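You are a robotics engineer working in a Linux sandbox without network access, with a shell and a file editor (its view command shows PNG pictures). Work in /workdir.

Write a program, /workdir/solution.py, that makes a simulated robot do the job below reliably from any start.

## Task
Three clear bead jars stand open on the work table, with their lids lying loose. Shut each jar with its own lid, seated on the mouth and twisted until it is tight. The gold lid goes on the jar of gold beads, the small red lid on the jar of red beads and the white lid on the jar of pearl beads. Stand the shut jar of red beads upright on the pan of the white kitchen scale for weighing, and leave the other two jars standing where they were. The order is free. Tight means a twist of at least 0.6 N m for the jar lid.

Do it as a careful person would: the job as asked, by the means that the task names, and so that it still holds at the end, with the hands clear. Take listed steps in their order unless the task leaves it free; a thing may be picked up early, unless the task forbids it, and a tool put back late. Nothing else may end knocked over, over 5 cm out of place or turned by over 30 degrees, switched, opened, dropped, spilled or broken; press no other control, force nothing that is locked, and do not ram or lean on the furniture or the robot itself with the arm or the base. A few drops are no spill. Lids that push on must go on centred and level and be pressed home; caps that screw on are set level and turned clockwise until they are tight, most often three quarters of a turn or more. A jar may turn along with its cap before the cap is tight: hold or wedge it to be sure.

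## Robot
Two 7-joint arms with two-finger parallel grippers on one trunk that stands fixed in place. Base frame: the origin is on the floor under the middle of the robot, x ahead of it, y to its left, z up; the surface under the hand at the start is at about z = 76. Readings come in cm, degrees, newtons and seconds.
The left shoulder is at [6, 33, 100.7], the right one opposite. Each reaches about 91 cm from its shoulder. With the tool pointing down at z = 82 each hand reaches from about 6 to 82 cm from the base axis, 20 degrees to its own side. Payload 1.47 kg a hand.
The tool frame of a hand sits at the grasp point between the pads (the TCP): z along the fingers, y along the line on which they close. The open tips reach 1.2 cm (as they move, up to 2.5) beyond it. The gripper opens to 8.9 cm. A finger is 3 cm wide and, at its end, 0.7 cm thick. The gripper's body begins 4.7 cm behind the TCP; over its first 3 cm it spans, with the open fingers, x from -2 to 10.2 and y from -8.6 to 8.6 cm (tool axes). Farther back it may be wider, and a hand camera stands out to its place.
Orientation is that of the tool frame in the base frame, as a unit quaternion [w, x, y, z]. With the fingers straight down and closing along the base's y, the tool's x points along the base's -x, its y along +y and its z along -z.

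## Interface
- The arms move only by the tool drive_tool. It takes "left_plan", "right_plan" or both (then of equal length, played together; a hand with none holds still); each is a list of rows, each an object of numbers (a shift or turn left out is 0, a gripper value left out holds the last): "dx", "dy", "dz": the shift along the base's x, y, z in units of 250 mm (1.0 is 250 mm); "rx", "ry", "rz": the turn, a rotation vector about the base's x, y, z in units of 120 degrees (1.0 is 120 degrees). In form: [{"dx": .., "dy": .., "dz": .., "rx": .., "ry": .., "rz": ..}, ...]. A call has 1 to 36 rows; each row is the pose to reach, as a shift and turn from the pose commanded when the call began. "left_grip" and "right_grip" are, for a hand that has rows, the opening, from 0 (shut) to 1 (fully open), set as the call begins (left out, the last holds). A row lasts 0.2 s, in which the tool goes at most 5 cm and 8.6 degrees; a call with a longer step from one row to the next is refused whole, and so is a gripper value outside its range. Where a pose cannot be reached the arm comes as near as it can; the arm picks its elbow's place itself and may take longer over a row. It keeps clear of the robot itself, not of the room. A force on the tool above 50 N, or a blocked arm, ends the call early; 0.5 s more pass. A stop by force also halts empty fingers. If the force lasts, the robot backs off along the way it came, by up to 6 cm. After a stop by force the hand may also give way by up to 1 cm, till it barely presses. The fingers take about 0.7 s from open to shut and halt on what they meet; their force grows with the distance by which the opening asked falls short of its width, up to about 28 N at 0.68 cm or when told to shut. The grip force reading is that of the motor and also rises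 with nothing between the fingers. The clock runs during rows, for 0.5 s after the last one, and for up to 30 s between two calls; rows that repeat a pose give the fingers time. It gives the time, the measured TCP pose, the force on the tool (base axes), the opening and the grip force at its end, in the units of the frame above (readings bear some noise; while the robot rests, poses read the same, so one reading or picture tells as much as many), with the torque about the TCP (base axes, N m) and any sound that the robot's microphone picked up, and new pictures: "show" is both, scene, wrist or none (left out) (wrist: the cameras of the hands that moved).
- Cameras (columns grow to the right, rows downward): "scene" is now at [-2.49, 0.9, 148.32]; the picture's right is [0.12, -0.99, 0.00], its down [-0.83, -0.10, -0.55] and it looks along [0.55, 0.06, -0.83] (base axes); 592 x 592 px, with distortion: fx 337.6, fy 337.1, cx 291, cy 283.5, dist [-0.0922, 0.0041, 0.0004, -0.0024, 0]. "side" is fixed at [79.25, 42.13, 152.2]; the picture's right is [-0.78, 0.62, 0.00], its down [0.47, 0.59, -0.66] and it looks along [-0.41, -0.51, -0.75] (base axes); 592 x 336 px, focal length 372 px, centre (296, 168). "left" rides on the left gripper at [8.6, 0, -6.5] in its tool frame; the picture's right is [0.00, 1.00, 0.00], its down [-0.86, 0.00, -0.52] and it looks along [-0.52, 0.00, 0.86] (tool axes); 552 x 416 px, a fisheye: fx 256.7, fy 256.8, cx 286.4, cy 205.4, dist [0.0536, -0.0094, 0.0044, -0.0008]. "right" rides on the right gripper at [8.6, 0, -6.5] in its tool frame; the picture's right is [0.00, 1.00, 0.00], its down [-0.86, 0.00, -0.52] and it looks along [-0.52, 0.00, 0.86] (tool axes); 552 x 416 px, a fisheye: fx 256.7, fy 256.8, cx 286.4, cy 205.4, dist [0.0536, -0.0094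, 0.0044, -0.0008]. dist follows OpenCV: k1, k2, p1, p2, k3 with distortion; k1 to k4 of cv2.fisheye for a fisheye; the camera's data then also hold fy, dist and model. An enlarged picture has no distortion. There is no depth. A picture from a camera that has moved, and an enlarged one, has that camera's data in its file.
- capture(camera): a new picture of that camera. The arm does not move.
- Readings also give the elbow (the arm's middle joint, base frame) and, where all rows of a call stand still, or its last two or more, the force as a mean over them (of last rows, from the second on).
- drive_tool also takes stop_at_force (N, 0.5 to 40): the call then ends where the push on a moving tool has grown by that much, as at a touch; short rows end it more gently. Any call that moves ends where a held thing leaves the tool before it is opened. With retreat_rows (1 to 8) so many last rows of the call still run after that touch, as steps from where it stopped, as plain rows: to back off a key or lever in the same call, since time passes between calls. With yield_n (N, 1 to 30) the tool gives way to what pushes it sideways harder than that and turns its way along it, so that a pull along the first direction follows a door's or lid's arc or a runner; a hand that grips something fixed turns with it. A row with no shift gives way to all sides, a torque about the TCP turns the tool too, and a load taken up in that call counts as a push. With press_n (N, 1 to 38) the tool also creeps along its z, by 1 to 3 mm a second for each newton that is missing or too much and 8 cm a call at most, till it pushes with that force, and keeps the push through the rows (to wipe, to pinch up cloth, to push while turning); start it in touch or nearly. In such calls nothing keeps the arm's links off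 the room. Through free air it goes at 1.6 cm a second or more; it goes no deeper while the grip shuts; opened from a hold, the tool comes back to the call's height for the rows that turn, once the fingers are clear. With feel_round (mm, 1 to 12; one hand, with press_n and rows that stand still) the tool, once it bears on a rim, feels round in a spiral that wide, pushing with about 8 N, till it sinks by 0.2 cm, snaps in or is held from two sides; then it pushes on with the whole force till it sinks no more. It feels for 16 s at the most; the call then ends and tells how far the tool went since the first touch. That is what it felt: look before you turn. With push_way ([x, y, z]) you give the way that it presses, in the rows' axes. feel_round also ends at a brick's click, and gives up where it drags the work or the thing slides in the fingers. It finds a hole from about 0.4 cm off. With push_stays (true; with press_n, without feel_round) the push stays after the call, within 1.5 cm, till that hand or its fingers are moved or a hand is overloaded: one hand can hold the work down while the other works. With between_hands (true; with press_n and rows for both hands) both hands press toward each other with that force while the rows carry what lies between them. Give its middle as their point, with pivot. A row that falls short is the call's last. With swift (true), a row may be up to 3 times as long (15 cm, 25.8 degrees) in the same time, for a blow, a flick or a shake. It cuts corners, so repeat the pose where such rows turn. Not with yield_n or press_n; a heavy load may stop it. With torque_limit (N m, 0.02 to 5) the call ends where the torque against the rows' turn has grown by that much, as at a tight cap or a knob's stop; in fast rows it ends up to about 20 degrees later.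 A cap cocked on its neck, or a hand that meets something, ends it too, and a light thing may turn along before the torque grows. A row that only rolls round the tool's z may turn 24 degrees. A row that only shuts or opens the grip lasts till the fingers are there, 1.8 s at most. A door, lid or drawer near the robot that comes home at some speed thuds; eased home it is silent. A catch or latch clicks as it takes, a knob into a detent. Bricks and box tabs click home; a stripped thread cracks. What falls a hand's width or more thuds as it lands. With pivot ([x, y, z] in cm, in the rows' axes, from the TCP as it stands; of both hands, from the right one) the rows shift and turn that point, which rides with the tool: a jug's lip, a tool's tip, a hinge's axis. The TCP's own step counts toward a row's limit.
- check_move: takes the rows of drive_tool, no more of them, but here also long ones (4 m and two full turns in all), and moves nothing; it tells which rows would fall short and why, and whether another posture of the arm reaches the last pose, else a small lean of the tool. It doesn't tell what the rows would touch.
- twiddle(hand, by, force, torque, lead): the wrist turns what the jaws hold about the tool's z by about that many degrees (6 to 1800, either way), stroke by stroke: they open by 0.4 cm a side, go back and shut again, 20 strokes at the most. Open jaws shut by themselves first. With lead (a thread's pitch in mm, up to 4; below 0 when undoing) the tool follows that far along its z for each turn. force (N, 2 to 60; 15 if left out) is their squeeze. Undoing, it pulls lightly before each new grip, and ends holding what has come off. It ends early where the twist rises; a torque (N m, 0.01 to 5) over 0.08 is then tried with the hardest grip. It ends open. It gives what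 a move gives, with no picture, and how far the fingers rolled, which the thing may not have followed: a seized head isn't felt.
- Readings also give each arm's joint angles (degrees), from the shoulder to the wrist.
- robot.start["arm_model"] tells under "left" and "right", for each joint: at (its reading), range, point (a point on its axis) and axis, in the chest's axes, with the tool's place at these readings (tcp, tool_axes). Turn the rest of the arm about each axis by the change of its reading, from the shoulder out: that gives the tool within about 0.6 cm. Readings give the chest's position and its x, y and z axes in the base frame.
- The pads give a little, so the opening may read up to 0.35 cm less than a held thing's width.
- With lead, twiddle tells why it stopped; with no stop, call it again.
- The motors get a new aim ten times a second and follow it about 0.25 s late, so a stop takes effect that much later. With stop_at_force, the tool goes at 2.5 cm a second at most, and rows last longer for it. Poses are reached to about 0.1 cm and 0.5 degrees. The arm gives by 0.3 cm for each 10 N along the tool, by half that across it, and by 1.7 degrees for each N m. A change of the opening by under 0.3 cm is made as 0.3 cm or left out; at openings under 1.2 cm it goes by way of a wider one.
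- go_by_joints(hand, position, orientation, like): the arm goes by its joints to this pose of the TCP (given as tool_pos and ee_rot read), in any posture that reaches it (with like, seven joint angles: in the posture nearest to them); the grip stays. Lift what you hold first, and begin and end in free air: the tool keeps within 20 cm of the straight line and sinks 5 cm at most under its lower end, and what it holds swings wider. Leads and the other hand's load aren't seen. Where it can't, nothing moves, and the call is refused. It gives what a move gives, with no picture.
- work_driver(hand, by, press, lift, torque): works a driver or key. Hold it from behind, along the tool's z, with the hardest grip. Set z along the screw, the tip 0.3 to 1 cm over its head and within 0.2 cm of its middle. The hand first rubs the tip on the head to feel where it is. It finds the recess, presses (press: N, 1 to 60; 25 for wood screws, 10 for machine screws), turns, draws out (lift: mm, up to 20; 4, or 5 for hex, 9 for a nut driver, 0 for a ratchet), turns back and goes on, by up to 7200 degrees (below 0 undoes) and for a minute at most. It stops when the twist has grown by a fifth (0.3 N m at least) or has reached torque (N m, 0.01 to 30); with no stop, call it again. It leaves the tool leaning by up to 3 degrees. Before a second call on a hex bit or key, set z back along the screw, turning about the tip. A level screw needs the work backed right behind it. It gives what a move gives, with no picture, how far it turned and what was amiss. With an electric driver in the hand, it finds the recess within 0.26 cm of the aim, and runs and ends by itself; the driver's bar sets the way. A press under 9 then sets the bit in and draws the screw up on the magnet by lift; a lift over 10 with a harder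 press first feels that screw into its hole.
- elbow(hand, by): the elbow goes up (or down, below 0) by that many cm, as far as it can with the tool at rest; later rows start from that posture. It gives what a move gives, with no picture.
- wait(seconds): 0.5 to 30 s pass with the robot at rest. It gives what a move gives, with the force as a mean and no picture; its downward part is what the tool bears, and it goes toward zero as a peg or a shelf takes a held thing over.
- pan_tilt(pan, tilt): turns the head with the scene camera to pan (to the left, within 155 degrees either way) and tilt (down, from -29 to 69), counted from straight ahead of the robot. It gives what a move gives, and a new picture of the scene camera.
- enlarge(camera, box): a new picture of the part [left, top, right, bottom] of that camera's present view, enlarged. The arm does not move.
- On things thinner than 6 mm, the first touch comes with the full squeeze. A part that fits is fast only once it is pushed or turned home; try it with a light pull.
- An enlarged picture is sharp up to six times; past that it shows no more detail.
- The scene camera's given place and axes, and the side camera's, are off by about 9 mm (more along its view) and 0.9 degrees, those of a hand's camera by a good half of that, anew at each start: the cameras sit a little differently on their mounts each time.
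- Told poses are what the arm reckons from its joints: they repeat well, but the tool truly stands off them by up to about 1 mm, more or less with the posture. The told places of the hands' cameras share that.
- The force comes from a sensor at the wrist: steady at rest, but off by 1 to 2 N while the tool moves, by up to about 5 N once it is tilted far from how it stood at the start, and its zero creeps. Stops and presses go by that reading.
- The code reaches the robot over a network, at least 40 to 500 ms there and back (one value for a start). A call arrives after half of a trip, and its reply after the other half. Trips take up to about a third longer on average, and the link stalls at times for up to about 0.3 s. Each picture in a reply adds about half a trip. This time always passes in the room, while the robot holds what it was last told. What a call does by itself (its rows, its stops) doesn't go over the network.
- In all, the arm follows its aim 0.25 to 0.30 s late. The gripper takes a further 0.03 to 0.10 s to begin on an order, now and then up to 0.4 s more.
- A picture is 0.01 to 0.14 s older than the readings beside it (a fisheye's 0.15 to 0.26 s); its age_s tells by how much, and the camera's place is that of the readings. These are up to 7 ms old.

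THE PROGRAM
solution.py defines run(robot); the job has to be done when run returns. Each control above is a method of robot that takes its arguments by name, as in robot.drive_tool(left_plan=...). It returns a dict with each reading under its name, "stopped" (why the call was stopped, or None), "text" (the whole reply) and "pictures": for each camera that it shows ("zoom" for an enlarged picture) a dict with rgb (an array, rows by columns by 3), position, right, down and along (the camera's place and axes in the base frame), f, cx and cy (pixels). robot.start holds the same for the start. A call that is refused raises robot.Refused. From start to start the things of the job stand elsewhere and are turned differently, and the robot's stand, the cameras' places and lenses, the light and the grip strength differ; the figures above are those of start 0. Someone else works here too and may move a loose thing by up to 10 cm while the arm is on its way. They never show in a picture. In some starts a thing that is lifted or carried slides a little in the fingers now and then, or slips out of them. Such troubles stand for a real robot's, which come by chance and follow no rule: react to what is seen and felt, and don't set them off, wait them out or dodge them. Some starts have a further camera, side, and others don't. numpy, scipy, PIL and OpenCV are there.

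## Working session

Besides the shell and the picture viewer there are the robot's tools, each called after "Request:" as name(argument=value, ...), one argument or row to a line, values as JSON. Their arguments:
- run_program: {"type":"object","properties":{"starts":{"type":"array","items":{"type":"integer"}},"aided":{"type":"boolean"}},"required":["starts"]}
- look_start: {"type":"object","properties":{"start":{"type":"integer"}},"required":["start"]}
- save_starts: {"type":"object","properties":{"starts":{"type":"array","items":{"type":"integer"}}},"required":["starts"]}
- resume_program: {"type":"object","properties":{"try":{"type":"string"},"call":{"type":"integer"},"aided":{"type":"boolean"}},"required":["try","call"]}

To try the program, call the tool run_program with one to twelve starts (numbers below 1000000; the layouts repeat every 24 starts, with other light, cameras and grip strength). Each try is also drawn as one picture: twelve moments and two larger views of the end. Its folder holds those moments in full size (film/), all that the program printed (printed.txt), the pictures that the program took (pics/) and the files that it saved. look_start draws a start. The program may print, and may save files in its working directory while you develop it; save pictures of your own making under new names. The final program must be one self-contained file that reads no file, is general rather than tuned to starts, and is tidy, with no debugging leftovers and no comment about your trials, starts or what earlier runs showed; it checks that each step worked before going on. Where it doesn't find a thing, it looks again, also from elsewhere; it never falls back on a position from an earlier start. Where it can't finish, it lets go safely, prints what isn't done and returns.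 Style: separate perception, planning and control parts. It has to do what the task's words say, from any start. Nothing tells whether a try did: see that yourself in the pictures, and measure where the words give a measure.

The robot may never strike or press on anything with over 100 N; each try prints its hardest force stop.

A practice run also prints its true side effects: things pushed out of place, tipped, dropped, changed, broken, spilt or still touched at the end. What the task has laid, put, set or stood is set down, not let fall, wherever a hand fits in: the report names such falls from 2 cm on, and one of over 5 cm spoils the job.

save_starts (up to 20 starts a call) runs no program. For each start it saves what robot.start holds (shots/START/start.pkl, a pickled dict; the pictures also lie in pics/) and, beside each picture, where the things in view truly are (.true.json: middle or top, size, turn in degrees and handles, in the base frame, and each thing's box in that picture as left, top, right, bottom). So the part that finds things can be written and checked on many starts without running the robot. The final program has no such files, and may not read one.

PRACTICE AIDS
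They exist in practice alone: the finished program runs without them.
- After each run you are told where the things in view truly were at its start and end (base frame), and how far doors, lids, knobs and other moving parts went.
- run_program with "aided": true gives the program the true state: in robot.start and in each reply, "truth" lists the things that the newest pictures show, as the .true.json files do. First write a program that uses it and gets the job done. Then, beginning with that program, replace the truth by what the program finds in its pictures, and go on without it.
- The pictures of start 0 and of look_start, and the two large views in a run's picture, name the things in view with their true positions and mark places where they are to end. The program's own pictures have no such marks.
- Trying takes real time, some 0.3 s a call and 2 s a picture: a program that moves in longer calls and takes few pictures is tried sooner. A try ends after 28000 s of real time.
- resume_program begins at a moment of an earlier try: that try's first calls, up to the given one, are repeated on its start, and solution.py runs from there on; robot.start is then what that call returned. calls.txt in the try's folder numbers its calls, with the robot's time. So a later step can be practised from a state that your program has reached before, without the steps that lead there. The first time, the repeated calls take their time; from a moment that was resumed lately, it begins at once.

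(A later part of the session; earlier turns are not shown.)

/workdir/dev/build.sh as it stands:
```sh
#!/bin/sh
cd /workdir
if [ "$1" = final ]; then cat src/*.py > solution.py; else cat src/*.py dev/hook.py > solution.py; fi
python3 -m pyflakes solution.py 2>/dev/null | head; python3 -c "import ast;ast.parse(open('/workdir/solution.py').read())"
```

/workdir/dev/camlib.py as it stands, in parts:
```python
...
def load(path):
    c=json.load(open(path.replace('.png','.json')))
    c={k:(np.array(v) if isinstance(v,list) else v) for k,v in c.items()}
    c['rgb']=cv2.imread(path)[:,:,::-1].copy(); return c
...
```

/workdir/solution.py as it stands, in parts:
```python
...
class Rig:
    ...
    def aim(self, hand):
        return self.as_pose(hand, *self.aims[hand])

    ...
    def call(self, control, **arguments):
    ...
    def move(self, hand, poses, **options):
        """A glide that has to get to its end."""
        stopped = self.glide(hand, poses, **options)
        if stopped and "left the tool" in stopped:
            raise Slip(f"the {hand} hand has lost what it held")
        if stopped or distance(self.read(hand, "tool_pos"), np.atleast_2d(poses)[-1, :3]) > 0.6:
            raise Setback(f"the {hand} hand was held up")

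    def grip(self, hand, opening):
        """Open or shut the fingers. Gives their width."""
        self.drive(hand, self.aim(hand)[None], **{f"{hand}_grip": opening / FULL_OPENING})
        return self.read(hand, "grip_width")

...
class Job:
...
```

```bash
cd /workdir; dev/build.sh; nproc; (python3 dev/t_plan.py "range(24)" > /tmp/t_plan.out 2>&1 &) ; sleep 1; cat dev/sumup.py; cat dev/t_find.py | head -60
```

```text
2
import sys,re
for run in sys.argv[1:]:
    print('==',run); out=''
    for l in open(run+'/trace.txt'):
        l=re.sub(r' +',' ',l).replace('[ ','[').replace(' ]',']')
        if 'next_step' in l:
            if out: print(out)
            w=l.split(); g=re.findall(r'\[([^]]*)\]',l)
            out=('CAP %s %s hold%s'%(w[3],w[4][0],g[0].split()[3]) if w[2]=='CAP' else 'CARRY %s %s ->%s'%(w[3][2:-2],w[4][1:-2],g[1]) if w[2]=='CARRY' else 'NONE')+' c'+(w[w.index('cost')+1] if 'cost' in w else '')+' '+w[-1]
        elif 'measure_lid' in l: out+=' '+l.split('measure_lid ')[1].rsplit(' [',1)[0]
        elif '# seat' in l: out+=' z'+l.split(' z ')[1].split()[0]
        elif 'feel_round' in l: out+=' FEEL'
        elif 'left the tool' in l: out+=' SLIP@'+l.split()[0]
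        elif 'REFUSED' in l: out+=' REFUSED@'+l.split()[0]
        elif 'stopped' in l and 'as much as was asked' not in l and 'torque' not in l.split('stopped')[1]: out+=' STOP@'+l.split()[0]
        elif '# find_near' in l and 'None' in l: out+=' MISS'
    print(out)
exec(open('/workdir/dev/data.py').read())
for path in RUNS:
    s,views,arms,L=load_run(path); T,S=truth_of(s); t=time.time()
    table=Table(); find_mounts(table,views); t1=time.time()
    table.scale=find_scale(table,views); t2=time.time(); F=find_things(table,views); t3=time.time()
    table.feet=F
    G=find_things(table,views[:2])
    print(s,'err',np.array([distance(F[k][:2],T[k]) if k in F else -1 for k in table.things()]),'scene',np.array([distance(G[k][:2],T[k]) if k in G else -1 for k in table.things()]),'scale',table.scale[0]-S,'%.1f'%table.scale[1],find_scale(table,views[:2]) is not None,'t %.1f %.1f %.1f'%(t1-t,t2-t1,t3-t2),flush=True)
```

Request:
run_program(
  starts=[112],
)

```text
start 112: the program ran to its end; ended at 873 s after 440 calls; force stops 0; side effects: none; picture: runs/028_start112/film.png
truly, at the start (base frame, cm): gold bead jar middle [81.2, 15.6, 80.4], turned 7.0 degrees; red bead jar middle [53.7, -14.2, 80.4], turned 106.0 degrees; pearl bead jar middle [74.9, -3.7, 80.4], turned -16.0 degrees; kitchen scale pan top [65.8, -32.0, 77.8], turned -90.0 degrees
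truly, at the end (base frame, cm): gold bead jar middle [72.4, 14.4, 80.4], turned -6.0 degrees; red bead jar middle [65.7, -31.9, 82.2], turned 105.0 degrees; pearl bead jar middle [74.6, -3.7, 80.4], turned -16.0 degrees; kitchen scale pan top [65.8, -32.0, 77.8], turned -90.0 degrees; kitchen scale tare button middle [57.3, -36.2, 77.9], slid to -0.0 (shut 0.0, open 0.2); jar lid middle [65.7, -31.9, 86.3], turned -1.0 degrees; kitchen scale middle [64.0, -32.0, 76.9], turned -90.0 degrees
truly, parts that move: kitchen scale tare button slides from 0 (shut) to 2 (open) mm: -0 at the start, -0 to -0 on the way, -0 at the end; upper front lock turns from 0 (shut) to 80 (open) degrees: -0 at the start, -0 to -0 on the way, -0 at the end; lower front lock turns from 0 (shut) to 80 (open) degrees: -0 at the start, -0 to -0 on the way, -0 at the end; front leg section slides from 0 (shut) to 150 (open) mm: -0 at the start, -0 to -0 on the way, -0 at the end; front leg foot section slides from 0 (shut) to 150 (open) mm: -0 at the start, -0 to -0 on the way, -0 at the end; front tripod leg turns from -1 (shut) to 16 (open) degrees: -0 at the start, -0 to -0 on the way, -0 at the end; front leg brace turns from -2 (shut) to 60 (open) degrees: 0 at the start, 0 to 0 on the way, 0 at the end; pan head turns from 0 (shut) to 90 (open) degrees: -0 at the start, -0 to -0 on the way, -0 at the end
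The red lid is on: turned 273 degrees, to 0.75 N m.
Looking again, as the white jar has slid in the fingers.
The white lid is on: turned 272 degrees, to 0.95 N m.
The gold lid is on: turned 284 degrees, to 1.11 N m.
Looking again, as the gold jar has slid in the fingers.
Not done: the jar for the gold lid isn't back in its place.
```

```bash
cd /workdir; python3 dev/sumup.py runs/028_start112; grep -n "next_step" runs/028_start112/trace.txt; cat /tmp/t_plan.out | tail -30
```

```text
== runs/028_start112
CARRY lid red ->69. -19. 76. c2.2 [18.7s]
CAP red r hold-100. c1.7 [1.0s] [0.05 -0.02 10.8] [-0. 0.02 9.45] z86.74 [-0.01 0.02 9.17]
CARRY jar red ->65.77 -31.89 77.8 c1.2 [0.9s]
CARRY jar white ->66. 2. 76. c1.6 [6.9s]
CARRY jar white ->69. 2. 76. c1.4 [4.0s]
CAP white l hold70. c3.8 [0.6s] [-0.04 0.03 10.64] [0.01 -0.04 9.41] z86.81 [-0.02 -0.16 9.12]
CARRY jar white ->74.56 -3.77 76. c1.5 [0.4s]
CARRY jar gold ->69. 14. 76. c2.3 [2.5s]
CAP gold l hold10. c2.8 [0.4s] [-0.16 -0.09 11.08] [-0.02 -0.04 9.43] z86.41 [-0.2 -0.05 9.25]
CARRY jar gold ->81.18 15.64 76. c2.3 [0.5s]
31:  # next_step CARRY ('lid', 'red') right grip [ 81.51 -25.97  78.97   0.    70.  ] goal [ 69. -19.  76.] cost 2.2 lift 3.2 [18.7s]
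54:  # next_step CAP red right hold [  53.95  -13.14   80.8  -100.     13.  ] stroke [ -70. -130.] grip [  69.06  -18.91   78.58 -100.     90.  ] cost 1.7 lift 11.0 [1.0s]
140:  # next_step CARRY ('jar', 'red') right grip [  53.76  -14.17   81.6  -130.     90.  ] goal [ 65.77 -31.89  77.8 ] cost 1.2 lift 3.0 [0.9s]
179:  # next_step CARRY ('jar', 'white') right grip [74.56 -3.74 81.6  10.   70.  ] goal [66.  2. 76.] cost 1.6 lift 1.3 [6.9s]
222:  # next_step CARRY ('jar', 'white') left grip [ 70.84  -0.28  81.6  -60.    70.  ] goal [69.  2. 76.] cost 1.4 lift 1.3 [4.0s]
246:  # next_step CAP white left hold [68.71  1.07 80.8  70.   13.  ] stroke [100.  40.] grip [61.08  9.06 78.58 80.   90.  ] cost 3.8 lift 11.0 [0.6s]
331:  # next_step CARRY ('jar', 'white') right grip [68.55  1.77 81.6   0.   70.  ] goal [74.56 -3.77 76.  ] cost 1.5 lift 1.3 [0.4s]
357:  # next_step CARRY ('jar', 'gold') left grip [80.57 15.38 81.6  20.   60.  ] goal [69. 14. 76.] cost 2.3 lift 1.3 [2.5s]
386:  # next_step CAP gold left hold [68.06 13.84 80.8  10.   13.  ] stroke [ 40. -20.] grip [72.08 21.   78.58 30.   90.  ] cost 2.8 lift 11.0 [0.4s]
483:  # next_step CARRY ('jar', 'gold') left grip [ 68.42  14.49  81.6  -50.    60.  ] goal [81.18 15.64 76.  ] cost 2.3 lift 1.3 [0.5s]
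    carry lr r h-20 p80 ->[57.  5.] c5.1 n20 lift3.2 q6min36 clut8.9 [15s]
    CAP red r hold h0 z80.8 stroke[ 30. -30.] pick70 lift11 n10 c7.9 clut17.4 [0s]
    carry jr r h-130 p90 ->[ 56. -17.] c1.0 n9 lift3.0 q6min47 clut15.3 [0s]
16 DONE 
    carry lr r h10 p70 ->[ 72. -19.] c2.1 n8 lift3.2 q6min26 clut8.9 [17s]
    CAP red r hold h-110 z80.8 stroke[ 30. -30.] pick-110 lift11 n12 c3.3 clut19.8 [1s]
    carry jr r h-130 p90 ->[ 66. -32.] c1.2 n14 lift3.0 q6min42 clut17.4 [1s]
    carry jg l h10 p60 ->[69. 11.] c3.0 n12 lift1.3 q6min23 clut13.2 [6s]
    CAP gold l hold h60 z80.8 stroke[ 30. -30.] pick60 lift11 n7 c2.6 clut10.5 [1s]
    carry jg l h10 p60 ->[81. 16.] c3.0 n12 lift1.3 q6min22 clut13.2 [0s]
    carry jw r h80 p60 ->[63. -4.] c8.1 n12 lift1.3 q6min39 clut12.9 [4s]
    CAP white l hold h-20 z80.8 stroke[ 30. -30.] pick40 lift11 n9 c2.2 clut23.4 [0s]
    carry jw r h80 p60 ->[75. -4.] c8.1 n12 lift1.3 q6min38 clut13.5 [0s]
19 DONE 
    CAP red r hold h20 z80.8 stroke[ 30. -30.] pick20 lift11 n20 c2.2 clut8.1 [1s]
    carry jr r h-130 p90 ->[ 56. -37.] c1.2 n14 lift3.0 q6min35 clut17.4 [1s]
    CAP white l hold h-40 z80.8 stroke[ 30. -30.] pick-40 lift11 n14 c2.5 clut23.7 [1s]
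    carry lg r h30 p70 ->[ 69. -19.] c2.3 n23 lift3.2 q6min20 clut14.6 [13s]
    CAP gold r hold h-10 z80.8 stroke[ 30. -30.] pick-70 lift11 n6 c3.6 clut8.9 [0s]
20 DONE 
    CAP white l hold h100 z80.8 stroke[ 30. -30.] pick100 lift11 n6 c1.6 clut18.5 [1s]
    CAP gold l hold h-60 z80.8 stroke[ 30. -30.] pick-60 lift11 n19 c2.1 clut13.9 [1s]
    carry jr l h-70 p80 ->[63.  5.] c0.8 n3 lift1.3 q6min45 clut6.5 [9s]
    CAP red r hold h-90 z80.8 stroke[ 30. -30.] pick-90 lift11 n17 c2.0 clut7.4 [1s]
    carry jr r h-20 p80 ->[ 51. -27.] c2.2 n22 lift3.0 q6min30 clut11.2 [0s]
22 DONE 
    CAP gold l hold h20 z80.8 stroke[ 30. -30.] pick20 lift11 n9 c1.8 clut13.2 [1s]
    CAP red r hold h30 z80.8 stroke[ 30. -30.] pick30 lift11 n19 c2.6 clut8.3 [1s]
    CAP white l hold h120 z80.8 stroke[  0. -35.] pick100 lift11 n13 c3.1 clut8.8 [0s]
    carry jr l h-180 p90 ->[ 46. -17.] c1.2 n13 lift3.0 q6min37 clut19.7 [0s]
```

View /workdir/runs/028_start112/film.png

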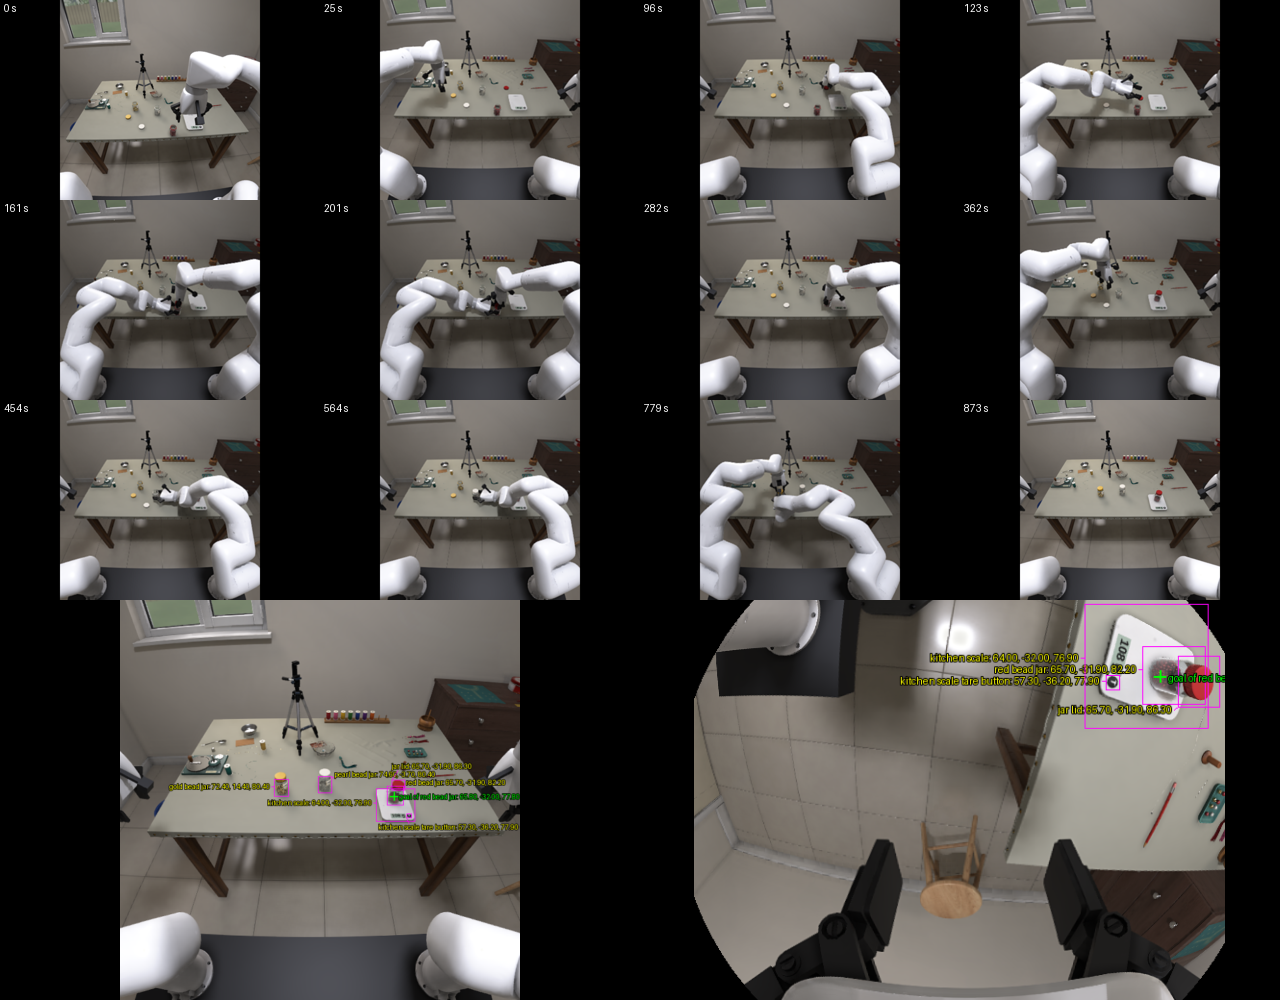

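```bash
cd /workdir; sed -n '140,245p;331,385p;483,510p' runs/028_start112/trace.txt | cut -c1-230 | sed 's/ q \[.*| o/ |/' | grep -v "enlarge\|capture\|go_by\|wait" | cut -c1-190
```

```text
  # next_step CARRY ('jar', 'red') right grip [  53.76  -14.17   81.6  -130.     90.  ] goal [ 65.77 -31.89  77.8 ] cost 1.2 lift 3.0 [0.9s]
118 t259.9 drive r 7 {'right_grip': 0.82} [  53.76  -14.16   90.26 -129.84   89.9 ] F [-0.4, -0.3, -0.1] T [0.06, -0.07, 0.0] w 7.24 0.0 | [37.97, 47.05, 106.01] [-0.1, 0.0, 0.2]  
  # find_near ('jar', 'red') [ 53.69 -14.08  76.  ] believed [ 53.76 -14.17  76.  ] [0.1s]
  # find_things jg[81.27 15.62 76.  ] lg[72.09 20.99 76.  ] jw[75.05 -3.66 76.  ] lw[61.07  9.06 76.  ] [2.0s]
122 t267.8 drive r 21 {'stop_at_force': 7} [  53.67  -14.07   81.62 -129.84   90.  ] F [-0.1, -0.3, 0.1] T [0.05, -0.02, 0.01] w 7.24 0.0 | [37.97, 47.05, 106.01] [-0.1, -0.2, -0.2]  
123 t269.7 drive r 1 {'right_grip': 0.0} [  53.69  -14.09   81.64 -129.84   90.  ] F [-0.2, -0.5, -0.1] T [0.07, -0.03, 0.01] w 5.36 28.1 | [37.97, 47.05, 106.01] [-0.1, -0.2, 0.1]  
124 t271.6 drive r 6 {} [  53.67  -14.11   84.61 -129.84   90.  ] F [-0.2, -0.4, -1.5] T [0.06, -0.04, 0.01] w 5.36 27.4 | [37.97, 47.04, 106.01] [-0.2, -0.1, 0.0]  
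125 t273.4 drive r 5 {} [  54.71  -15.52   84.58 -129.84   89.95] F [-0.6, -0.2, -1.3] T [0.03, -0.1, 0.01] w 5.36 27.4 | [37.99, 47.03, 106.0] [-0.4, 0.0, 0.1]  
126 t275.2 drive r 5 {} [  55.59  -16.87   84.61 -129.84   90.  ] F [-0.6, -0.1, -0.9] T [0.02, -0.1, 0.01] w 5.36 28.0 | [37.98, 47.04, 106.0] [0.1, 0.0, -0.1]  
127 t276.9 drive r 5 {} [  56.53  -18.29   84.57 -129.84   89.95] F [-0.3, -0.2, -1.0] T [0.02, -0.05, 0.01] w 5.36 28.1 | [37.98, 47.03, 106.0] [-0.2, -0.1, -0.1]  
128 t278.7 drive r 5 {} [  57.49  -19.63   84.6  -129.84   89.95] F [-0.6, 0.0, -1.2] T [0.01, -0.09, 0.01] w 5.36 27.5 | [37.99, 47.03, 106.0] [-0.2, -0.2, 0.1]  
129 t280.5 drive r 5 {} [  58.34  -20.96   84.61 -129.84   89.95] F [-0.2, -0.2, -1.5] T [0.03, -0.04, 0.01] w 5.36 27.5 | [37.99, 47.03, 106.0] [-0.1, 0.0, 0.3]  
130 t282.2 drive r 5 {} [  59.25  -22.37   84.6  -129.84   90.  ] F [-0.1, -0.4, -1.6] T [0.05, -0.01, 0.01] w 5.36 27.7 | [37.98, 47.03, 106.0] [-0.1, -0.2, 0.2]  
131 t284.0 drive r 5 {} [  60.2   -23.75   84.55 -129.84   90.  ] F [-0.4, -0.5, -1.1] T [0.08, -0.06, 0.01] w 5.36 27.4 | [37.98, 47.04, 106.0] [-0.1, -0.2, 0.0]  
132 t285.8 drive r 5 {} [  61.14  -25.07   84.58 -129.84   89.95] F [-0.5, -0.3, -1.0] T [0.06, -0.08, 0.02] w 5.36 28.1 | [37.98, 47.04, 106.0] [0.0, -0.1, 0.2]  
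133 t287.6 drive r 5 {} [  62.06  -26.43   84.61 -129.84   89.95] F [-0.3, -0.4, -1.9] T [0.06, -0.06, 0.01] w 5.36 27.6 | [37.98, 47.04, 106.0] [-0.2, -0.3, 0.2]  
134 t289.4 drive r 5 {} [  62.93  -27.79   84.57 -129.84   90.  ] F [-0.5, -0.1, -1.1] T [0.02, -0.08, 0.01] w 5.36 27.5 | [37.99, 47.03, 106.0] [-0.2, -0.1, 0.3]  
135 t291.1 drive r 5 {} [  63.85  -29.12   84.59 -129.84   89.95] F [-0.4, -0.5, -1.7] T [0.08, -0.07, 0.02] w 5.36 27.9 | [37.98, 47.04, 106.0] [-0.2, -0.1, 0.2]  
136 t292.9 drive r 5 {} [  64.8   -30.49   84.6  -129.84   89.95] F [-0.4, -0.2, -1.8] T [0.03, -0.06, 0.01] w 5.36 27.8 | [37.98, 47.04, 106.0] [0.0, -0.2, 0.1]  
137 t294.7 drive r 5 {} [  65.71  -31.83   84.62 -129.84   89.95] F [-0.6, -0.7, -1.0] T [0.1, -0.11, 0.01] w 5.36 28.6 | [37.98, 47.03, 106.0] [0.0, -0.1, 0.2]  
  # find_scale (array([ 64.06, -31.73]), np.float64(0.4999999999999998)) [0.2s]
141 t297.0 drive r 1 {} [  65.71  -31.83   84.62 -129.84   89.95] F [-0.5, -0.3, -1.1] T [0.05, -0.08, 0.01] w 5.36 27.5 | [37.98, 47.04, 106.0] [0.0, -0.2, 0.1]  
142 t298.9 drive r 7 {'stop_at_force': 4} [  65.75  -31.85   83.44 -129.84   90.  ] F [-0.1, 0.0, -0.2] T [0.01, -0.02, 0.02] w 5.36 27.6 | [37.98, 47.04, 106.0] [0.0, -0.2, 0.0] stopped in 
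143 t300.1 drive r 1 {'right_grip': 0.82} [  65.75  -31.85   83.43 -129.84   90.  ] F [0.0, -0.1, -0.3] T [0.02, 0.0, 0.02] w 7.32 0.0 | [37.98, 47.04, 106.0] [-0.1, -0.2, 0.2]  
144 t302.3 drive r 7 {} [  65.72  -31.83   92.14 -129.84   89.95] F [-0.1, -0.6, -0.1] T [0.09, -0.02, 0.0] w 7.32 0.0 | [37.98, 47.04, 106.0] [-0.2, -0.2, -0.1]  
  # find_near ('jar', 'red') [ 65.66 -31.81  77.8 ] believed [ 65.77 -31.89  77.8 ] [0.1s]
  # find_things jg[81.27 15.62 76.  ] lg[72.09 20.99 76.  ] jw[75.04 -3.66 76.  ] lw[61.07  9.06 76.  ] [2.2s]
148 t306.7 drive r 3 {} [  65.68  -31.82   97.91 -129.84   89.9 ] F [-0.4, 0.0, -0.5] T [0.0, -0.07, 0.01] w 7.28 0.2 | [37.98, 47.03, 106.0] [0.0, -0.1, 0.1]  
  # next_step CARRY ('jar', 'white') right grip [74.56 -3.74 81.6  10.   70.  ] goal [66.  2. 76.] cost 1.6 lift 1.3 [6.9s]
151 t325.4 drive r 7 {'right_grip': 0.82} [74.55 -3.75 90.33 10.26 70.22] F [-0.3, -0.6, -0.3] T [0.09, -0.06, 0.04] w 7.32 0.1 | [37.98, 47.04, 106.0] [0.4, -0.2, 0.3]  
  # find_near ('jar', 'white') [74.56 -3.77 76.  ] believed [75.07 -3.65 76.  ] [0.1s]
  # find_things jg[81.27 15.62 76.  ] lg[72.09 20.99 76.  ] jw[75.09 -3.69 76.  ] lw[61.07  9.06 76.  ] [2.2s]
155 t333.4 drive r 21 {'stop_at_force': 7} [74.05 -3.82 81.6  10.26 70.22] F [-0.2, -0.1, -0.3] T [0.02, -0.06, 0.01] w 7.32 0.0 | [37.98, 47.04, 106.0] [0.2, -0.3, 0.1]  
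156 t335.1 drive r 1 {'right_grip': 0.0} [74.05 -3.82 81.61 10.26 70.1 ] F [-0.6, 0.0, -0.2] T [0.01, -0.12, 0.01] w 5.36 28.1 | [37.98, 47.04, 106.0] [0.4, -0.3, -0.1]  
157 t336.9 drive r 5 {} [74.05 -3.82 82.88 10.26 70.22] F [-0.5, -0.2, -0.9] T [0.04, -0.09, 0.02] w 5.36 28.3 | [37.98, 47.04, 106.0] [0.4, -0.1, 0.1]  
158 t338.7 drive r 5 {} [73.05 -2.81 82.86 10.26 70.22] F [-0.2, -0.8, -0.8] T [0.11, -0.05, 0.04] w 5.36 27.7 | [37.98, 47.04, 106.0] [0.4, -0.4, 0.2]  
159 t340.5 drive r 5 {} [71.51 -1.84 82.95 10.26 70.22] F [-0.8, -0.4, -0.8] T [0.05, -0.12, 0.03] w 5.36 27.3 | [37.98, 47.04, 106.0] [0.4, -0.2, 0.1]  
160 t342.2 drive r 5 {} [70.02 -0.97 82.92 10.26 70.22] F [-0.4, -0.3, -0.5] T [0.03, -0.07, 0.02] w 5.36 27.9 | [37.98, 47.04, 106.0] [0.5, -0.2, 0.1]  
161 t343.2 drive r 1 {} [70.02 -0.97 82.91 10.26 70.22] F [-0.6, 0.0, -0.3] T [-0.01, -0.08, 0.01] w 5.36 27.4 | [37.98, 47.04, 106.0] [0.3, 0.0, 0.1]  
162 t345.2 drive r 7 {'stop_at_force': 4} [70.09 -0.92 81.61 10.26 70.1 ] F [-0.1, -0.4, 0.1] T [0.06, -0.07, 0.04] w 5.36 28.1 | [37.98, 47.04, 106.0] [0.1, -0.3, -0.1] stopped in row 7 (ri
163 t346.2 drive r 1 {'right_grip': 0.82} [70.   -0.93 81.58 10.26 70.1 ] F [-0.6, -0.7, -0.2] T [0.1, -0.11, 0.04] w 7.28 0.1 | [37.98, 47.04, 106.0] [0.1, -0.2, 0.0]  
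164 t348.8 drive r 9 {} [69.99 -0.9  97.9  10.26 70.22] F [-0.5, -0.3, 0.0] T [0.05, -0.07, 0.03] w 7.28 0.1 | [37.99, 47.04, 106.0] [0.2, -0.2, 0.0]  
  # find_scale (array([ 63.96, -31.91]), np.float64(0.04999999999999982)) [0.5s]
  # find_things jr[ 65.63 -31.71  77.8 ] jg[81.27 15.63 76.  ] lg[72.08 21.   76.  ] jw[71.1  -0.73 76.  ] lw[61.08  9.06 76.  ] [8.4s]
  # next_step CARRY ('jar', 'white') left grip [ 70.84  -0.28  81.6  -60.    70.  ] goal [69.  2. 76.] cost 1.4 lift 1.3 [4.0s]
189 t411.4 drive l 7 {'left_grip': 0.82} [ 70.83  -0.24  90.28 -59.9   70.2 ] F [0.0, -0.3, 0.2] T [0.06, 0.02, -0.01] w 7.28 0.0 | [38.03, -47.0, 106.05] [-0.4, -0.4, 0.5]  
  # find_near ('jar', 'white') [70.97 -0.63 76.  ] believed [71.1  -0.73 76.  ] [0.1s]
  # find_things jr[ 65.68 -31.79  77.8 ] jg[81.27 15.63 76.  ] lg[72.05 21.01 76.  ] jw[71.1  -0.71 76.  ] lw[61.07  9.06 76.  ] [2.3s]
193 t419.5 drive l 21 {'stop_at_force': 7} [ 70.69  -0.18  81.6  -59.9   70.2 ] F [-0.2, -0.3, 0.2] T [0.05, -0.01, 0.01] w 7.28 0.1 | [38.03, -47.0, 106.05] [-0.6, -0.6, 0.1]  
194 t421.4 drive l 1 {'left_grip': 0.0} [ 70.69  -0.19  81.61 -59.9   70.2 ] F [0.1, -0.2, 0.2] T [0.02, 0.01, 0.0] w 5.24 27.9 | [38.03, -47.0, 106.05] [-0.6, -0.3, 0.2]  
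195 t423.2 drive l 5 {} [ 70.72  -0.21  82.84 -59.9   70.2 ] F [0.1, -0.2, -0.7] T [0.02, 0.02, -0.01] w 5.24 27.7 | [38.03, -47.0, 106.05] [-0.6, -0.5, 0.2]  
196 t425.0 drive l 5 {} [ 69.8    1.09  82.9  -59.9   70.2 ] F [0.1, -0.2, -0.4] T [0.04, 0.03, -0.01] w 5.24 27.5 | [38.03, -47.0, 106.05] [-0.6, -0.3, 0.1]  
197 t426.8 drive l 5 {} [ 68.72   2.42  82.88 -59.9   70.2 ] F [0.2, -0.2, -0.4] T [0.05, 0.05, -0.01] w 5.24 27.1 | [38.03, -47.0, 106.05] [-0.3, -0.3, 0.2]  
198 t427.7 drive l 1 {} [ 68.72   2.42  82.88 -59.9   70.2 ] F [0.2, -0.5, -0.5] T [0.09, 0.04, 0.0] w 5.24 27.9 | [38.03, -47.0, 106.05] [-0.7, -0.4, 0.0]  
199 t429.8 drive l 7 {'stop_at_force': 4} [ 68.75   2.42  81.61 -59.9   70.2 ] F [0.2, -0.3, 0.8] T [0.06, 0.04, 0.0] w 5.24 27.6 | [38.03, -47.0, 106.05] [-0.5, -0.6, 0.4] stopped in row 7 
200 t430.9 drive l 1 {'left_grip': 0.82} [ 68.75   2.42  81.61 -59.9   70.2 ] F [0.0, -0.2, 0.3] T [0.04, 0.02, 0.0] w 7.24 0.0 | [38.03, -47.0, 106.05] [-0.7, -0.5, 0.1]  
201 t433.1 drive l 7 {} [ 68.76   2.44  90.26 -59.9   70.2 ] F [-0.2, -0.3, 0.0] T [0.04, -0.01, 0.01] w 7.24 0.1 | [38.03, -47.0, 106.05] [-0.4, -0.4, 0.1]  
  # find_near ('jar', 'white') [69.05  2.01 76.  ] believed [69.  2. 76.] [0.1s]
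  # find_things jr[ 65.68 -31.79  77.8 ] jg[81.27 15.62 76.  ] lg[72.05 21.01 76.  ] jw[69.21  1.91 76.  ] lw[61.07  9.06 76.  ] [2.3s]
205 t437.9 drive l 4 {} [ 68.7    2.43  97.97 -59.9   70.2 ] F [0.0, -0.3, -0.2] T [0.04, 0.01, 0.01] w 7.24 0.1 | [38.04, -47.0, 106.05] [-0.3, -0.4, -0.2]  
  # next_step CARRY ('jar', 'white') right grip [68.55  1.77 81.6   0.   70.  ] goal [74.56 -3.77 76.  ] cost 1.5 lift 1.3 [0.4s]
278 t575.8 drive r 7 {'right_grip': 0.82} [68.57  1.77 90.32  0.23 69.96] F [-0.7, -0.8, 0.1] T [0.12, -0.1, 0.06] w 7.28 0.0 | [37.99, 47.03, 106.04] [0.2, -0.2, 0.2]  
  # find_near ('jar', 'white') [69.06  1.88 76.  ] believed [69.07  1.77 76.  ] [0.1s]
  # find_things jg[81.27 15.62 76.  ] lg[72.09 20.99 76.  ] jw[69.17  1.91 76.  ] [2.3s]
282 t584.0 drive r 21 {'stop_at_force': 7} [68.55  1.83 81.6   0.23 70.08] F [-0.8, -0.8, 0.2] T [0.12, -0.1, 0.05] w 7.28 0.0 | [37.99, 47.03, 106.04] [0.2, -0.1, 0.2]  
283 t585.7 drive r 1 {'right_grip': 0.0} [68.56  1.84 81.63  0.11 70.08] F [-0.3, -0.6, -0.1] T [0.09, -0.08, 0.04] w 5.24 27.9 | [38.0, 47.03, 106.04] [0.1, -0.1, 0.2]  
284 t587.5 drive r 5 {} [68.54  1.86 82.95  0.11 70.08] F [-0.8, -0.4, -0.6] T [0.06, -0.11, 0.03] w 5.24 28.1 | [37.99, 47.03, 106.04] [0.1, -0.2, 0.3]  
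285 t589.3 drive r 5 {} [69.94  0.37 82.95  0.11 70.08] F [-0.7, -0.6, -0.6] T [0.09, -0.1, 0.04] w 5.24 27.7 | [38.0, 47.03, 106.04] [0.2, -0.1, 0.1]  
286 t591.0 drive r 5 {} [71.28 -0.98 82.94  0.11 70.08] F [-0.4, -0.5, -0.7] T [0.06, -0.06, 0.03] w 5.24 27.9 | [37.99, 47.03, 106.04] [0.2, -0.1, 0.2]  
287 t592.8 drive r 5 {} [72.65 -2.41 82.9   0.11 70.08] F [-0.5, -0.5, -0.7] T [0.07, -0.08, 0.03] w 5.24 27.7 | [38.0, 47.03, 106.04] [0.3, -0.1, 0.4]  
288 t594.5 drive r 5 {} [74.04 -3.76 82.94  0.11 69.96] F [-0.8, -0.5, -0.7] T [0.08, -0.12, 0.04] w 5.24 27.7 | [37.99, 47.03, 106.04] [0.1, -0.1, 0.1]  
289 t595.5 drive r 1 {} [74.04 -3.76 82.93  0.11 69.96] F [-0.6, -0.6, -0.7] T [0.09, -0.09, 0.04] w 5.24 27.8 | [37.99, 47.03, 106.04] [0.1, -0.2, 0.2]  
290 t597.6 drive r 7 {'stop_at_force': 4} [74.07 -3.73 81.62  0.11 69.96] F [-0.1, -0.7, 0.3] T [0.1, -0.09, 0.05] w 5.24 28.0 | [37.99, 47.03, 106.04] [0.2, -0.2, 0.2] stopped in row 7 (rig
291 t598.7 drive r 1 {'right_grip': 0.82} [74.07 -3.73 81.61  0.11 69.96] F [-0.4, -0.7, 0.2] T [0.1, -0.06, 0.05] w 7.24 0.1 | [37.99, 47.03, 106.04] [0.0, -0.1, 0.3]  
292 t600.9 drive r 7 {} [74.05 -3.72 90.37  0.11 69.96] F [-0.3, -0.7, 0.0] T [0.11, -0.06, 0.05] w 7.24 0.1 | [37.99, 47.03, 106.04] [0.2, -0.2, 0.2]  
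  # find_near ('jar', 'white') [74.63 -3.68 76.  ] believed [74.56 -3.77 76.  ] [0.1s]
  # find_things jg[81.27 15.62 76.  ] lg[72.09 20.99 76.  ] jw[74.69 -3.67 76.  ] [2.2s]
296 t605.5 drive r 4 {} [74.01 -3.76 98.01  0.11 69.96] F [-0.5, -0.5, -0.3] T [0.07, -0.09, 0.03] w 7.24 0.1 | [38.0, 47.03, 106.04] [0.0, -0.3, 0.2]  
  # next_step CARRY ('jar', 'gold') left grip [80.57 15.38 81.6  20.   60.  ] goal [69. 14. 76.] cost 2.3 lift 1.3 [2.5s]
299 t618.4 drive l 7 {'left_grip': 0.82} [80.57 15.44 90.28 20.04 59.98] F [-0.1, -0.2, -0.2] T [0.02, -0.02, 0.02] w 7.32 0.1 | [38.01, -47.01, 106.02] [-0.2, -0.4, -0.1]  
  # find_near ('jar', 'gold') [81.18 15.64 76.  ] believed [81.27 15.63 76.  ] [0.1s]
  # find_things jr[ 65.68 -31.79  77.8 ] jg[81.28 15.63 76.  ] lg[72.06 21.01 76.  ] jw[74.68 -3.67 76.  ] [2.5s]
303 t626.7 drive l 21 {'stop_at_force': 7} [80.48 15.4  81.62 20.04 59.98] F [-0.2, -0.1, 0.2] T [0.02, -0.01, 0.01] w 7.32 0.1 | [38.01, -47.01, 106.02] [-0.5, -0.4, -0.1]  
304 t628.6 drive l 1 {'left_grip': 0.0} [80.48 15.39 81.62 20.04 59.98] F [-0.4, -0.2, 0.2] T [0.03, -0.01, 0.01] w 5.24 28.0 | [38.01, -47.01, 106.02] [-0.3, -0.3, -0.3]  
305 t630.4 drive l 5 {} [80.46 15.43 82.88 20.04 60.09] F [-0.1, -0.5, -1.1] T [0.06, 0.0, 0.02] w 5.24 28.3 | [38.01, -47.01, 106.02] [-0.4, -0.6, -0.2]  
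306 t632.2 drive l 5 {} [78.76 15.16 82.87 20.04 60.09] F [0.1, -0.2, -1.2] T [0.03, 0.02, 0.01] w 5.24 28.1 | [38.02, -47.01, 106.02] [-0.5, -0.4, -0.3]  
307 t633.9 drive l 5 {} [77.03 14.92 82.88 20.04 60.09] F [-0.2, -0.4, -1.2] T [0.06, -0.03, 0.02] w 5.24 27.8 | [38.01, -47.01, 106.02] [-0.2, -0.5, -0.3]  
308 t635.7 drive l 5 {} [75.28 14.71 82.87 20.04 60.09] F [0.0, -0.3, -0.9] T [0.04, 0.02, 0.02] w 5.24 27.0 | [38.01, -47.01, 106.02] [-0.4, -0.7, -0.1]  
309 t637.5 drive l 5 {} [73.57 14.51 82.87 20.04 60.09] F [0.0, -0.4, -0.9] T [0.05, 0.02, 0.03] w 5.24 28.0 | [38.02, -47.0, 106.02] [-0.3, -0.5, 0.0]  
310 t639.3 drive l 5 {} [71.81 14.28 82.9  20.04 60.09] F [-0.1, -0.2, -1.0] T [0.04, -0.01, 0.01] w 5.24 28.5 | [38.02, -47.01, 106.02] [-0.3, -0.6, 0.1]  
311 t641.0 drive l 5 {} [70.02 13.98 82.87 20.04 60.09] F [0.0, -0.3, -1.2] T [0.06, 0.0, 0.01] w 5.24 28.2 | [38.01, -47.01, 106.02] [-0.4, -0.5, 0.0]  
312 t642.8 drive l 5 {} [68.27 13.79 82.84 20.04 60.09] F [0.1, -0.2, -0.9] T [0.02, 0.04, 0.02] w 5.24 27.7 | [38.02, -47.01, 106.02] [-0.3, -0.6, -0.1]  
313 t643.8 drive l 1 {} [68.26 13.79 82.84 20.04 60.09] F [0.1, -0.3, -0.9] T [0.04, 0.04, 0.02] w 5.24 28.3 | [38.02, -47.01, 106.02] [-0.5, -0.6, -0.2]  
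314 t645.8 drive l 7 {'stop_at_force': 4} [68.31 13.72 81.57 20.04 59.98] F [0.4, -0.5, -0.1] T [0.04, 0.0, 0.02] w 5.24 28.1 | [38.01, -47.01, 106.02] [-0.2, -0.5, -0.2] stopped in row 7 (l
315 t647.2 drive l 1 {'left_grip': 0.82} [68.36 13.8  81.58 20.04 59.98] F [-0.2, -0.3, 0.2] T [0.05, 0.01, 0.02] w 7.28 0.1 | [38.01, -47.01, 106.02] [-0.3, -0.6, 0.0]  
316 t649.4 drive l 7 {} [68.27 13.76 90.3  20.04 59.98] F [0.1, -0.4, 0.1] T [0.06, 0.03, 0.02] w 7.28 0.1 | [38.01, -47.01, 106.02] [0.0, -0.6, -0.2]  
  # find_near ('jar', 'gold') [69.05 14.02 76.  ] believed [69. 14. 76.] [0.1s]
  # find_things jr[ 65.68 -31.79  77.8 ] jg[69.12 14.05 76.  ] lg[72.09 20.99 76.  ] jw[74.69 -3.67 76.  ] [2.3s]
320 t654.1 drive l 4 {} [68.27 13.78 98.05 19.9  59.99] F [-0.1, 0.1, -0.1] T [0.0, -0.02, -0.01] w 7.28 0.0 | [38.01, -47.01, 106.02] [-0.3, -0.5, 0.1]  
  # next_step CARRY ('jar', 'gold') left grip [ 68.42  14.49  81.6  -50.    60.  ] goal [81.18 15.64 76.  ] cost 2.3 lift 1.3 [0.5s]
405 t809.6 drive l 7 {'left_grip': 0.82} [ 68.38  14.5   90.26 -49.8   59.97] F [0.4, -0.6, 0.0] T [0.1, 0.07, 0.01] w 7.32 0.3 | [38.02, -47.01, 106.06] [-0.5, -1.0, 0.0]  
  # find_near ('jar', 'gold') [69.03 14.04 76.  ] believed [68.9  13.91 76.  ] [0.1s]
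  # find_things jr[ 65.68 -31.79  77.8 ] jw[74.68 -3.67 76.  ] [1.2s]
409 t817.0 drive l 21 {'stop_at_force': 7} [ 68.54  14.64  81.61 -49.77  60.02] F [0.2, -0.3, 0.1] T [0.06, 0.03, 0.01] w 7.32 0.1 | [38.03, -47.01, 106.06] [-0.7, -0.6, -0.1]  
410 t818.7 drive l 1 {'left_grip': 0.0} [ 68.53  14.62  81.6  -49.77  60.02] F [-0.1, -0.1, 0.1] T [0.04, -0.01, 0.01] w 5.2 27.8 | [38.03, -47.01, 106.05] [-0.5, -1.0, 0.2]  
411 t820.5 drive l 5 {} [ 68.52  14.61  82.86 -49.77  60.02] F [0.2, -0.5, -1.0] T [0.08, 0.04, 0.01] w 5.2 28.2 | [38.03, -47.01, 106.05] [0.0, -0.7, 0.1]  
412 t822.2 drive l 5 {} [ 70.14  14.72  82.92 -49.77  60.02] F [-0.2, -0.3, -1.0] T [0.05, 0.0, 0.03] w 5.2 27.7 | [38.03, -47.01, 106.05] [-0.6, -0.8, 0.2]  
413 t824.0 drive l 5 {} [ 71.91  14.98  82.98 -49.8   59.97] F [-0.2, -0.8, 0.8] T [0.02, 0.04, 0.01] w 5.24 27.9 | [38.03, -47.01, 106.06] [-0.5, -0.7, 0.1]  
414 t825.0 drive l 1 {} [ 71.91  14.99  82.98 -49.79  59.87] F [0.0, -1.3, 1.0] T [0.04, 0.04, 0.0] w 5.24 28.1 | [38.03, -47.01, 106.05] [-0.3, -0.8, 0.0]  
415 t826.2 drive l 7 {'stop_at_force': 4} [ 71.94  15.02  82.98 -49.79  59.87] F [0.1, -0.5, 0.4] T [-0.01, -0.03, 0.03] w 5.24 28.4 | [38.03, -47.01, 106.06] [-0.4, -0.5, 0.2] stopped in ro
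416 t827.7 drive l 1 {'left_grip': 0.82} [ 71.94  15.02  82.98 -49.87  60.03] F [-0.1, -0.2, -0.1] T [0.03, 0.0, 0.03] w 7.28 0.1 | [38.03, -47.01, 106.06] [-0.5, -0.7, 0.0]  
417 t830.1 drive l 8 {} [ 71.91  14.97  97.99 -49.82  60.07] F [0.0, -0.3, -0.1] T [0.04, 0.01, 0.02] w 7.28 0.1 | [38.03, -47.01, 106.05] [-0.4, -0.6, 0.4]  
```

```bash
cd /workdir; grep -rhi "mean" runs/*/printed.txt | cut -c1-300 | sort | uniq | head -10; cat dev/drop.py | head -30; sed -n 150,162p runs/028_start112/calls.txt | cut -c1-200
```

```text
['stopped', 'text', 't', 'left_tool_pos', 'left_ee_rot', 'left_wrist_force', 'left_mean force', 'left_wrist_torque', 'left_grip_width', 'left_finger_force', 'left_joint angles', 'left_elbow', 'right_tool_pos', 'right_ee_rot', 'right_wrist_force', 'right_mean force', 'right_wrist_torque', 'right_grip
left_mean force: [0.04, -0.09, 0.11]
right_mean force: [0.33, 0.1, 0.03]

# ---- practice driver: let the shut red jar drop in the fingers near the scale's edge ----
import pickle as _pickle
_OFFSETS = [3.3, 1.0, -0.8, -2.0]
_state = {"at": None}
_move = Rig.move
def run(robot):
    shot = _pickle.load(open("/workdir/shots/7/start.pkl", "rb"))
    robot.start.setdefault("arm_model", shot["arm_model"])
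    job = Job(robot); table, rig = job.table, job.rig
    table.lidded |= {"red", "white"}; table.shut |= set(COLOURS)
    def move(self, hand, poses, **o):
        _move(self, hand, poses, **o)
        p = self.pose(hand)
        if _state["at"] is not None and o.get("step") == 1.3 and self.holds(hand, "jar") and table.beside_scale(p) < _state["at"] + 0.8:
            _state["at"] = None
            print("drop at", table.beside_scale(p).round(1))
            self.grip(hand, 5.9); self.grip(hand, 0.0)
            print("  width", self.read(hand, "grip_width"), self.read(hand, "wrist_force"))
    Rig.move = move
    job.survey(); start = table.feet["jar", "red"] + [3, -7, 0]
    for offset in _OFFSETS:
        _state["at"] = offset
        for _ in range(3):
            if table.red_is_on_pan() or ("jar", "red") not in table.feet: break
            try: job.carry(job.planner.carry(table, ("jar", "red"), table.pan()))
            except Setback as e:
                print("  ", e); job.survey(); print("  now", table.feet.get(("jar", "red")), table.scale)
        if not table.red_is_on_pan(): print("LOST"); return
        while offset != _OFFSETS[-1] and distance(table.feet["jar", "red"], start) > 2:
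150 323.2 s go_by_joints
151 325.4 s drive_tool
152 325.6 s capture
153 326.0 s enlarge
154 326.4 s enlarge
155 333.4 s drive_tool
156 335.1 s drive_tool
157 336.9 s drive_tool
158 338.7 s drive_tool
159 340.5 s drive_tool
160 342.2 s drive_tool
161 343.2 s drive_tool
162 345.2 s drive_tool
```

```bash
cd /workdir; cat > dev/weigh.py <<'EOF'

import pickle as _pickle
def run(robot):
    shot = _pickle.load(open("/workdir/shots/7/start.pkl", "rb"))
    robot.start.setdefault("arm_model", shot["arm_model"])
    job = Job(robot); rig = job.rig; hand = "right"
    g = rig.aim(hand)
    show = lambda tag: print(tag, rig.readings["right_wrist_force"], rig.readings.get("right_mean force"))
    for i in range(4):
        rig.move(hand, g + [0, 0, 0.5, 0, 0]); rig.move(hand, g, step=0.5, rest=3, stop_at_force=7); show("tare")
    rig.grip(hand, 0.0); show("grip")
    for i in range(12):
        rig.move(hand, g + [-0.8 * i, 0.3 * i, 1.3, 0, 0], step=1.3, turn=5.0, rest=3); show("leg")
    for i in range(3):
        rig.call("wait", seconds=1.0); show("wait")
EOF
cat src/*.py dev/weigh.py > solution.py
```

```text
(no output)
```

Request:
resume_program(
  try="028_start112",
  call=155,
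)

```text
start 112: the program ran to its end; ended at 371 s after 24 calls; force stops 0; side effects: pearl jar is still touched; picture: runs/029_start112/film.png
truly, at the start (base frame, cm): gold bead jar middle [81.2, 15.6, 80.4], turned 7.0 degrees; red bead jar middle [53.7, -14.2, 80.4], turned 106.0 degrees; pearl bead jar middle [74.9, -3.7, 80.4], turned -16.0 degrees; kitchen scale pan top [65.8, -32.0, 77.8], turned -90.0 degrees
truly, at the end (base frame, cm): gold bead jar middle [81.2, 15.6, 80.4], turned 7.0 degrees; red bead jar middle [65.7, -31.9, 82.2], turned 105.0 degrees; pearl bead jar middle [66.1, -0.4, 81.7], turned -16.0 degrees; kitchen scale pan top [65.8, -32.0, 77.8], turned -90.0 degrees; jar lid middle [61.0, 9.0, 76.6], turned -90.0 degrees; jar lid middle [72.0, 21.0, 76.6], turned -90.0 degrees; floss strand middle [90.2, -11.8, 76.0]; tassel floss middle [89.7, -14.7, 76.3]; tassel floss middle [89.6, -14.8, 76.1]; tassel floss middle [89.8, -14.6, 76.1]; tassel floss middle [89.7, -14.9, 76.2]; tassel floss middle [89.9, -14.7, 76.1]; tassel floss middle [89.9, -14.8, 76.3]; tassel floss middle [90.1, -14.7, 76.2]; tassel floss middle [90.0, -15.0, 76.3]; tassel floss middle [90.3, -14.8, 76.3]
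truly, parts that move: kitchen scale tare button slides from 0 (shut) to 2 (open) mm: -0 at the start, -0 to -0 on the way, -0 at the end; upper front lock turns from 0 (shut) to 80 (open) degrees: -0 at the start, -0 to -0 on the way, -0 at the end; lower front lock turns from 0 (shut) to 80 (open) degrees: -0 at the start, -0 to -0 on the way, -0 at the end; front leg section slides from 0 (shut) to 150 (open) mm: -0 at the start, -0 to -0 on the way, -0 at the end; front leg foot section slides from 0 (shut) to 150 (open) mm: -0 at the start, -0 to -0 on the way, -0 at the end; front tripod leg turns from -1 (shut) to 16 (open) degrees: -0 at the start, -0 to -0 on the way, -0 at the end; front leg brace turns from -2 (shut) to 60 (open) degrees: 0 at the start, 0 to 0 on the way, 0 at the end
tare [-0.8, -0.3, -0.1] [-0.7, -0.39, 0.01]
tare [-0.6, -0.3, -0.1] [-0.54, -0.52, -0.23]
tare [-0.8, -0.5, -0.3] [-0.7, -0.49, -0.23]
tare [-0.3, -0.5, -0.2] [-0.23, -0.58, -0.22]
grip [-0.3, -0.6, -0.3] [-0.26, -0.54, -0.15]
leg [-0.6, -0.5, -0.9] [-0.49, -0.53, -0.86]
leg [-0.3, -0.4, -0.7] [-0.53, -0.32, -0.66]
leg [-0.6, -0.6, -1.1] [-0.56, -0.61, -0.98]
leg [-0.7, -0.6, -0.3] [-0.62, -0.61, -0.53]
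leg [-0.2, -0.7, -0.8] [-0.4, -0.66, -0.95]
leg [-0.7, -0.8, -0.7] [-0.76, -0.53, -0.73]
leg [-0.1, -0.8, -0.6] [-0.48, -0.5, -0.93]
leg [-0.6, -0.5, -0.6] [-0.5, -0.55, -0.72]
leg [-0.6, -0.5, -0.7] [-0.68, -0.58, -0.81]
leg [-0.7, -0.5, -1.0] [-0.7, -0.44, -0.88]
leg [-0.4, -0.4, -0.8] [-0.61, -0.32, -0.9]
leg [-0.1, -0.6, -0.7] [-0.39, -0.69, -0.81]
wait [-0.4, -0.6, -0.9] [-0.24, -0.77, -0.83]
wait [-0.2, -0.9, -0.7] [-0.24, -0.77, -0.8]
wait [-0.1, -0.9, -0.8] [-0.24, -0.77, -0.79]
```

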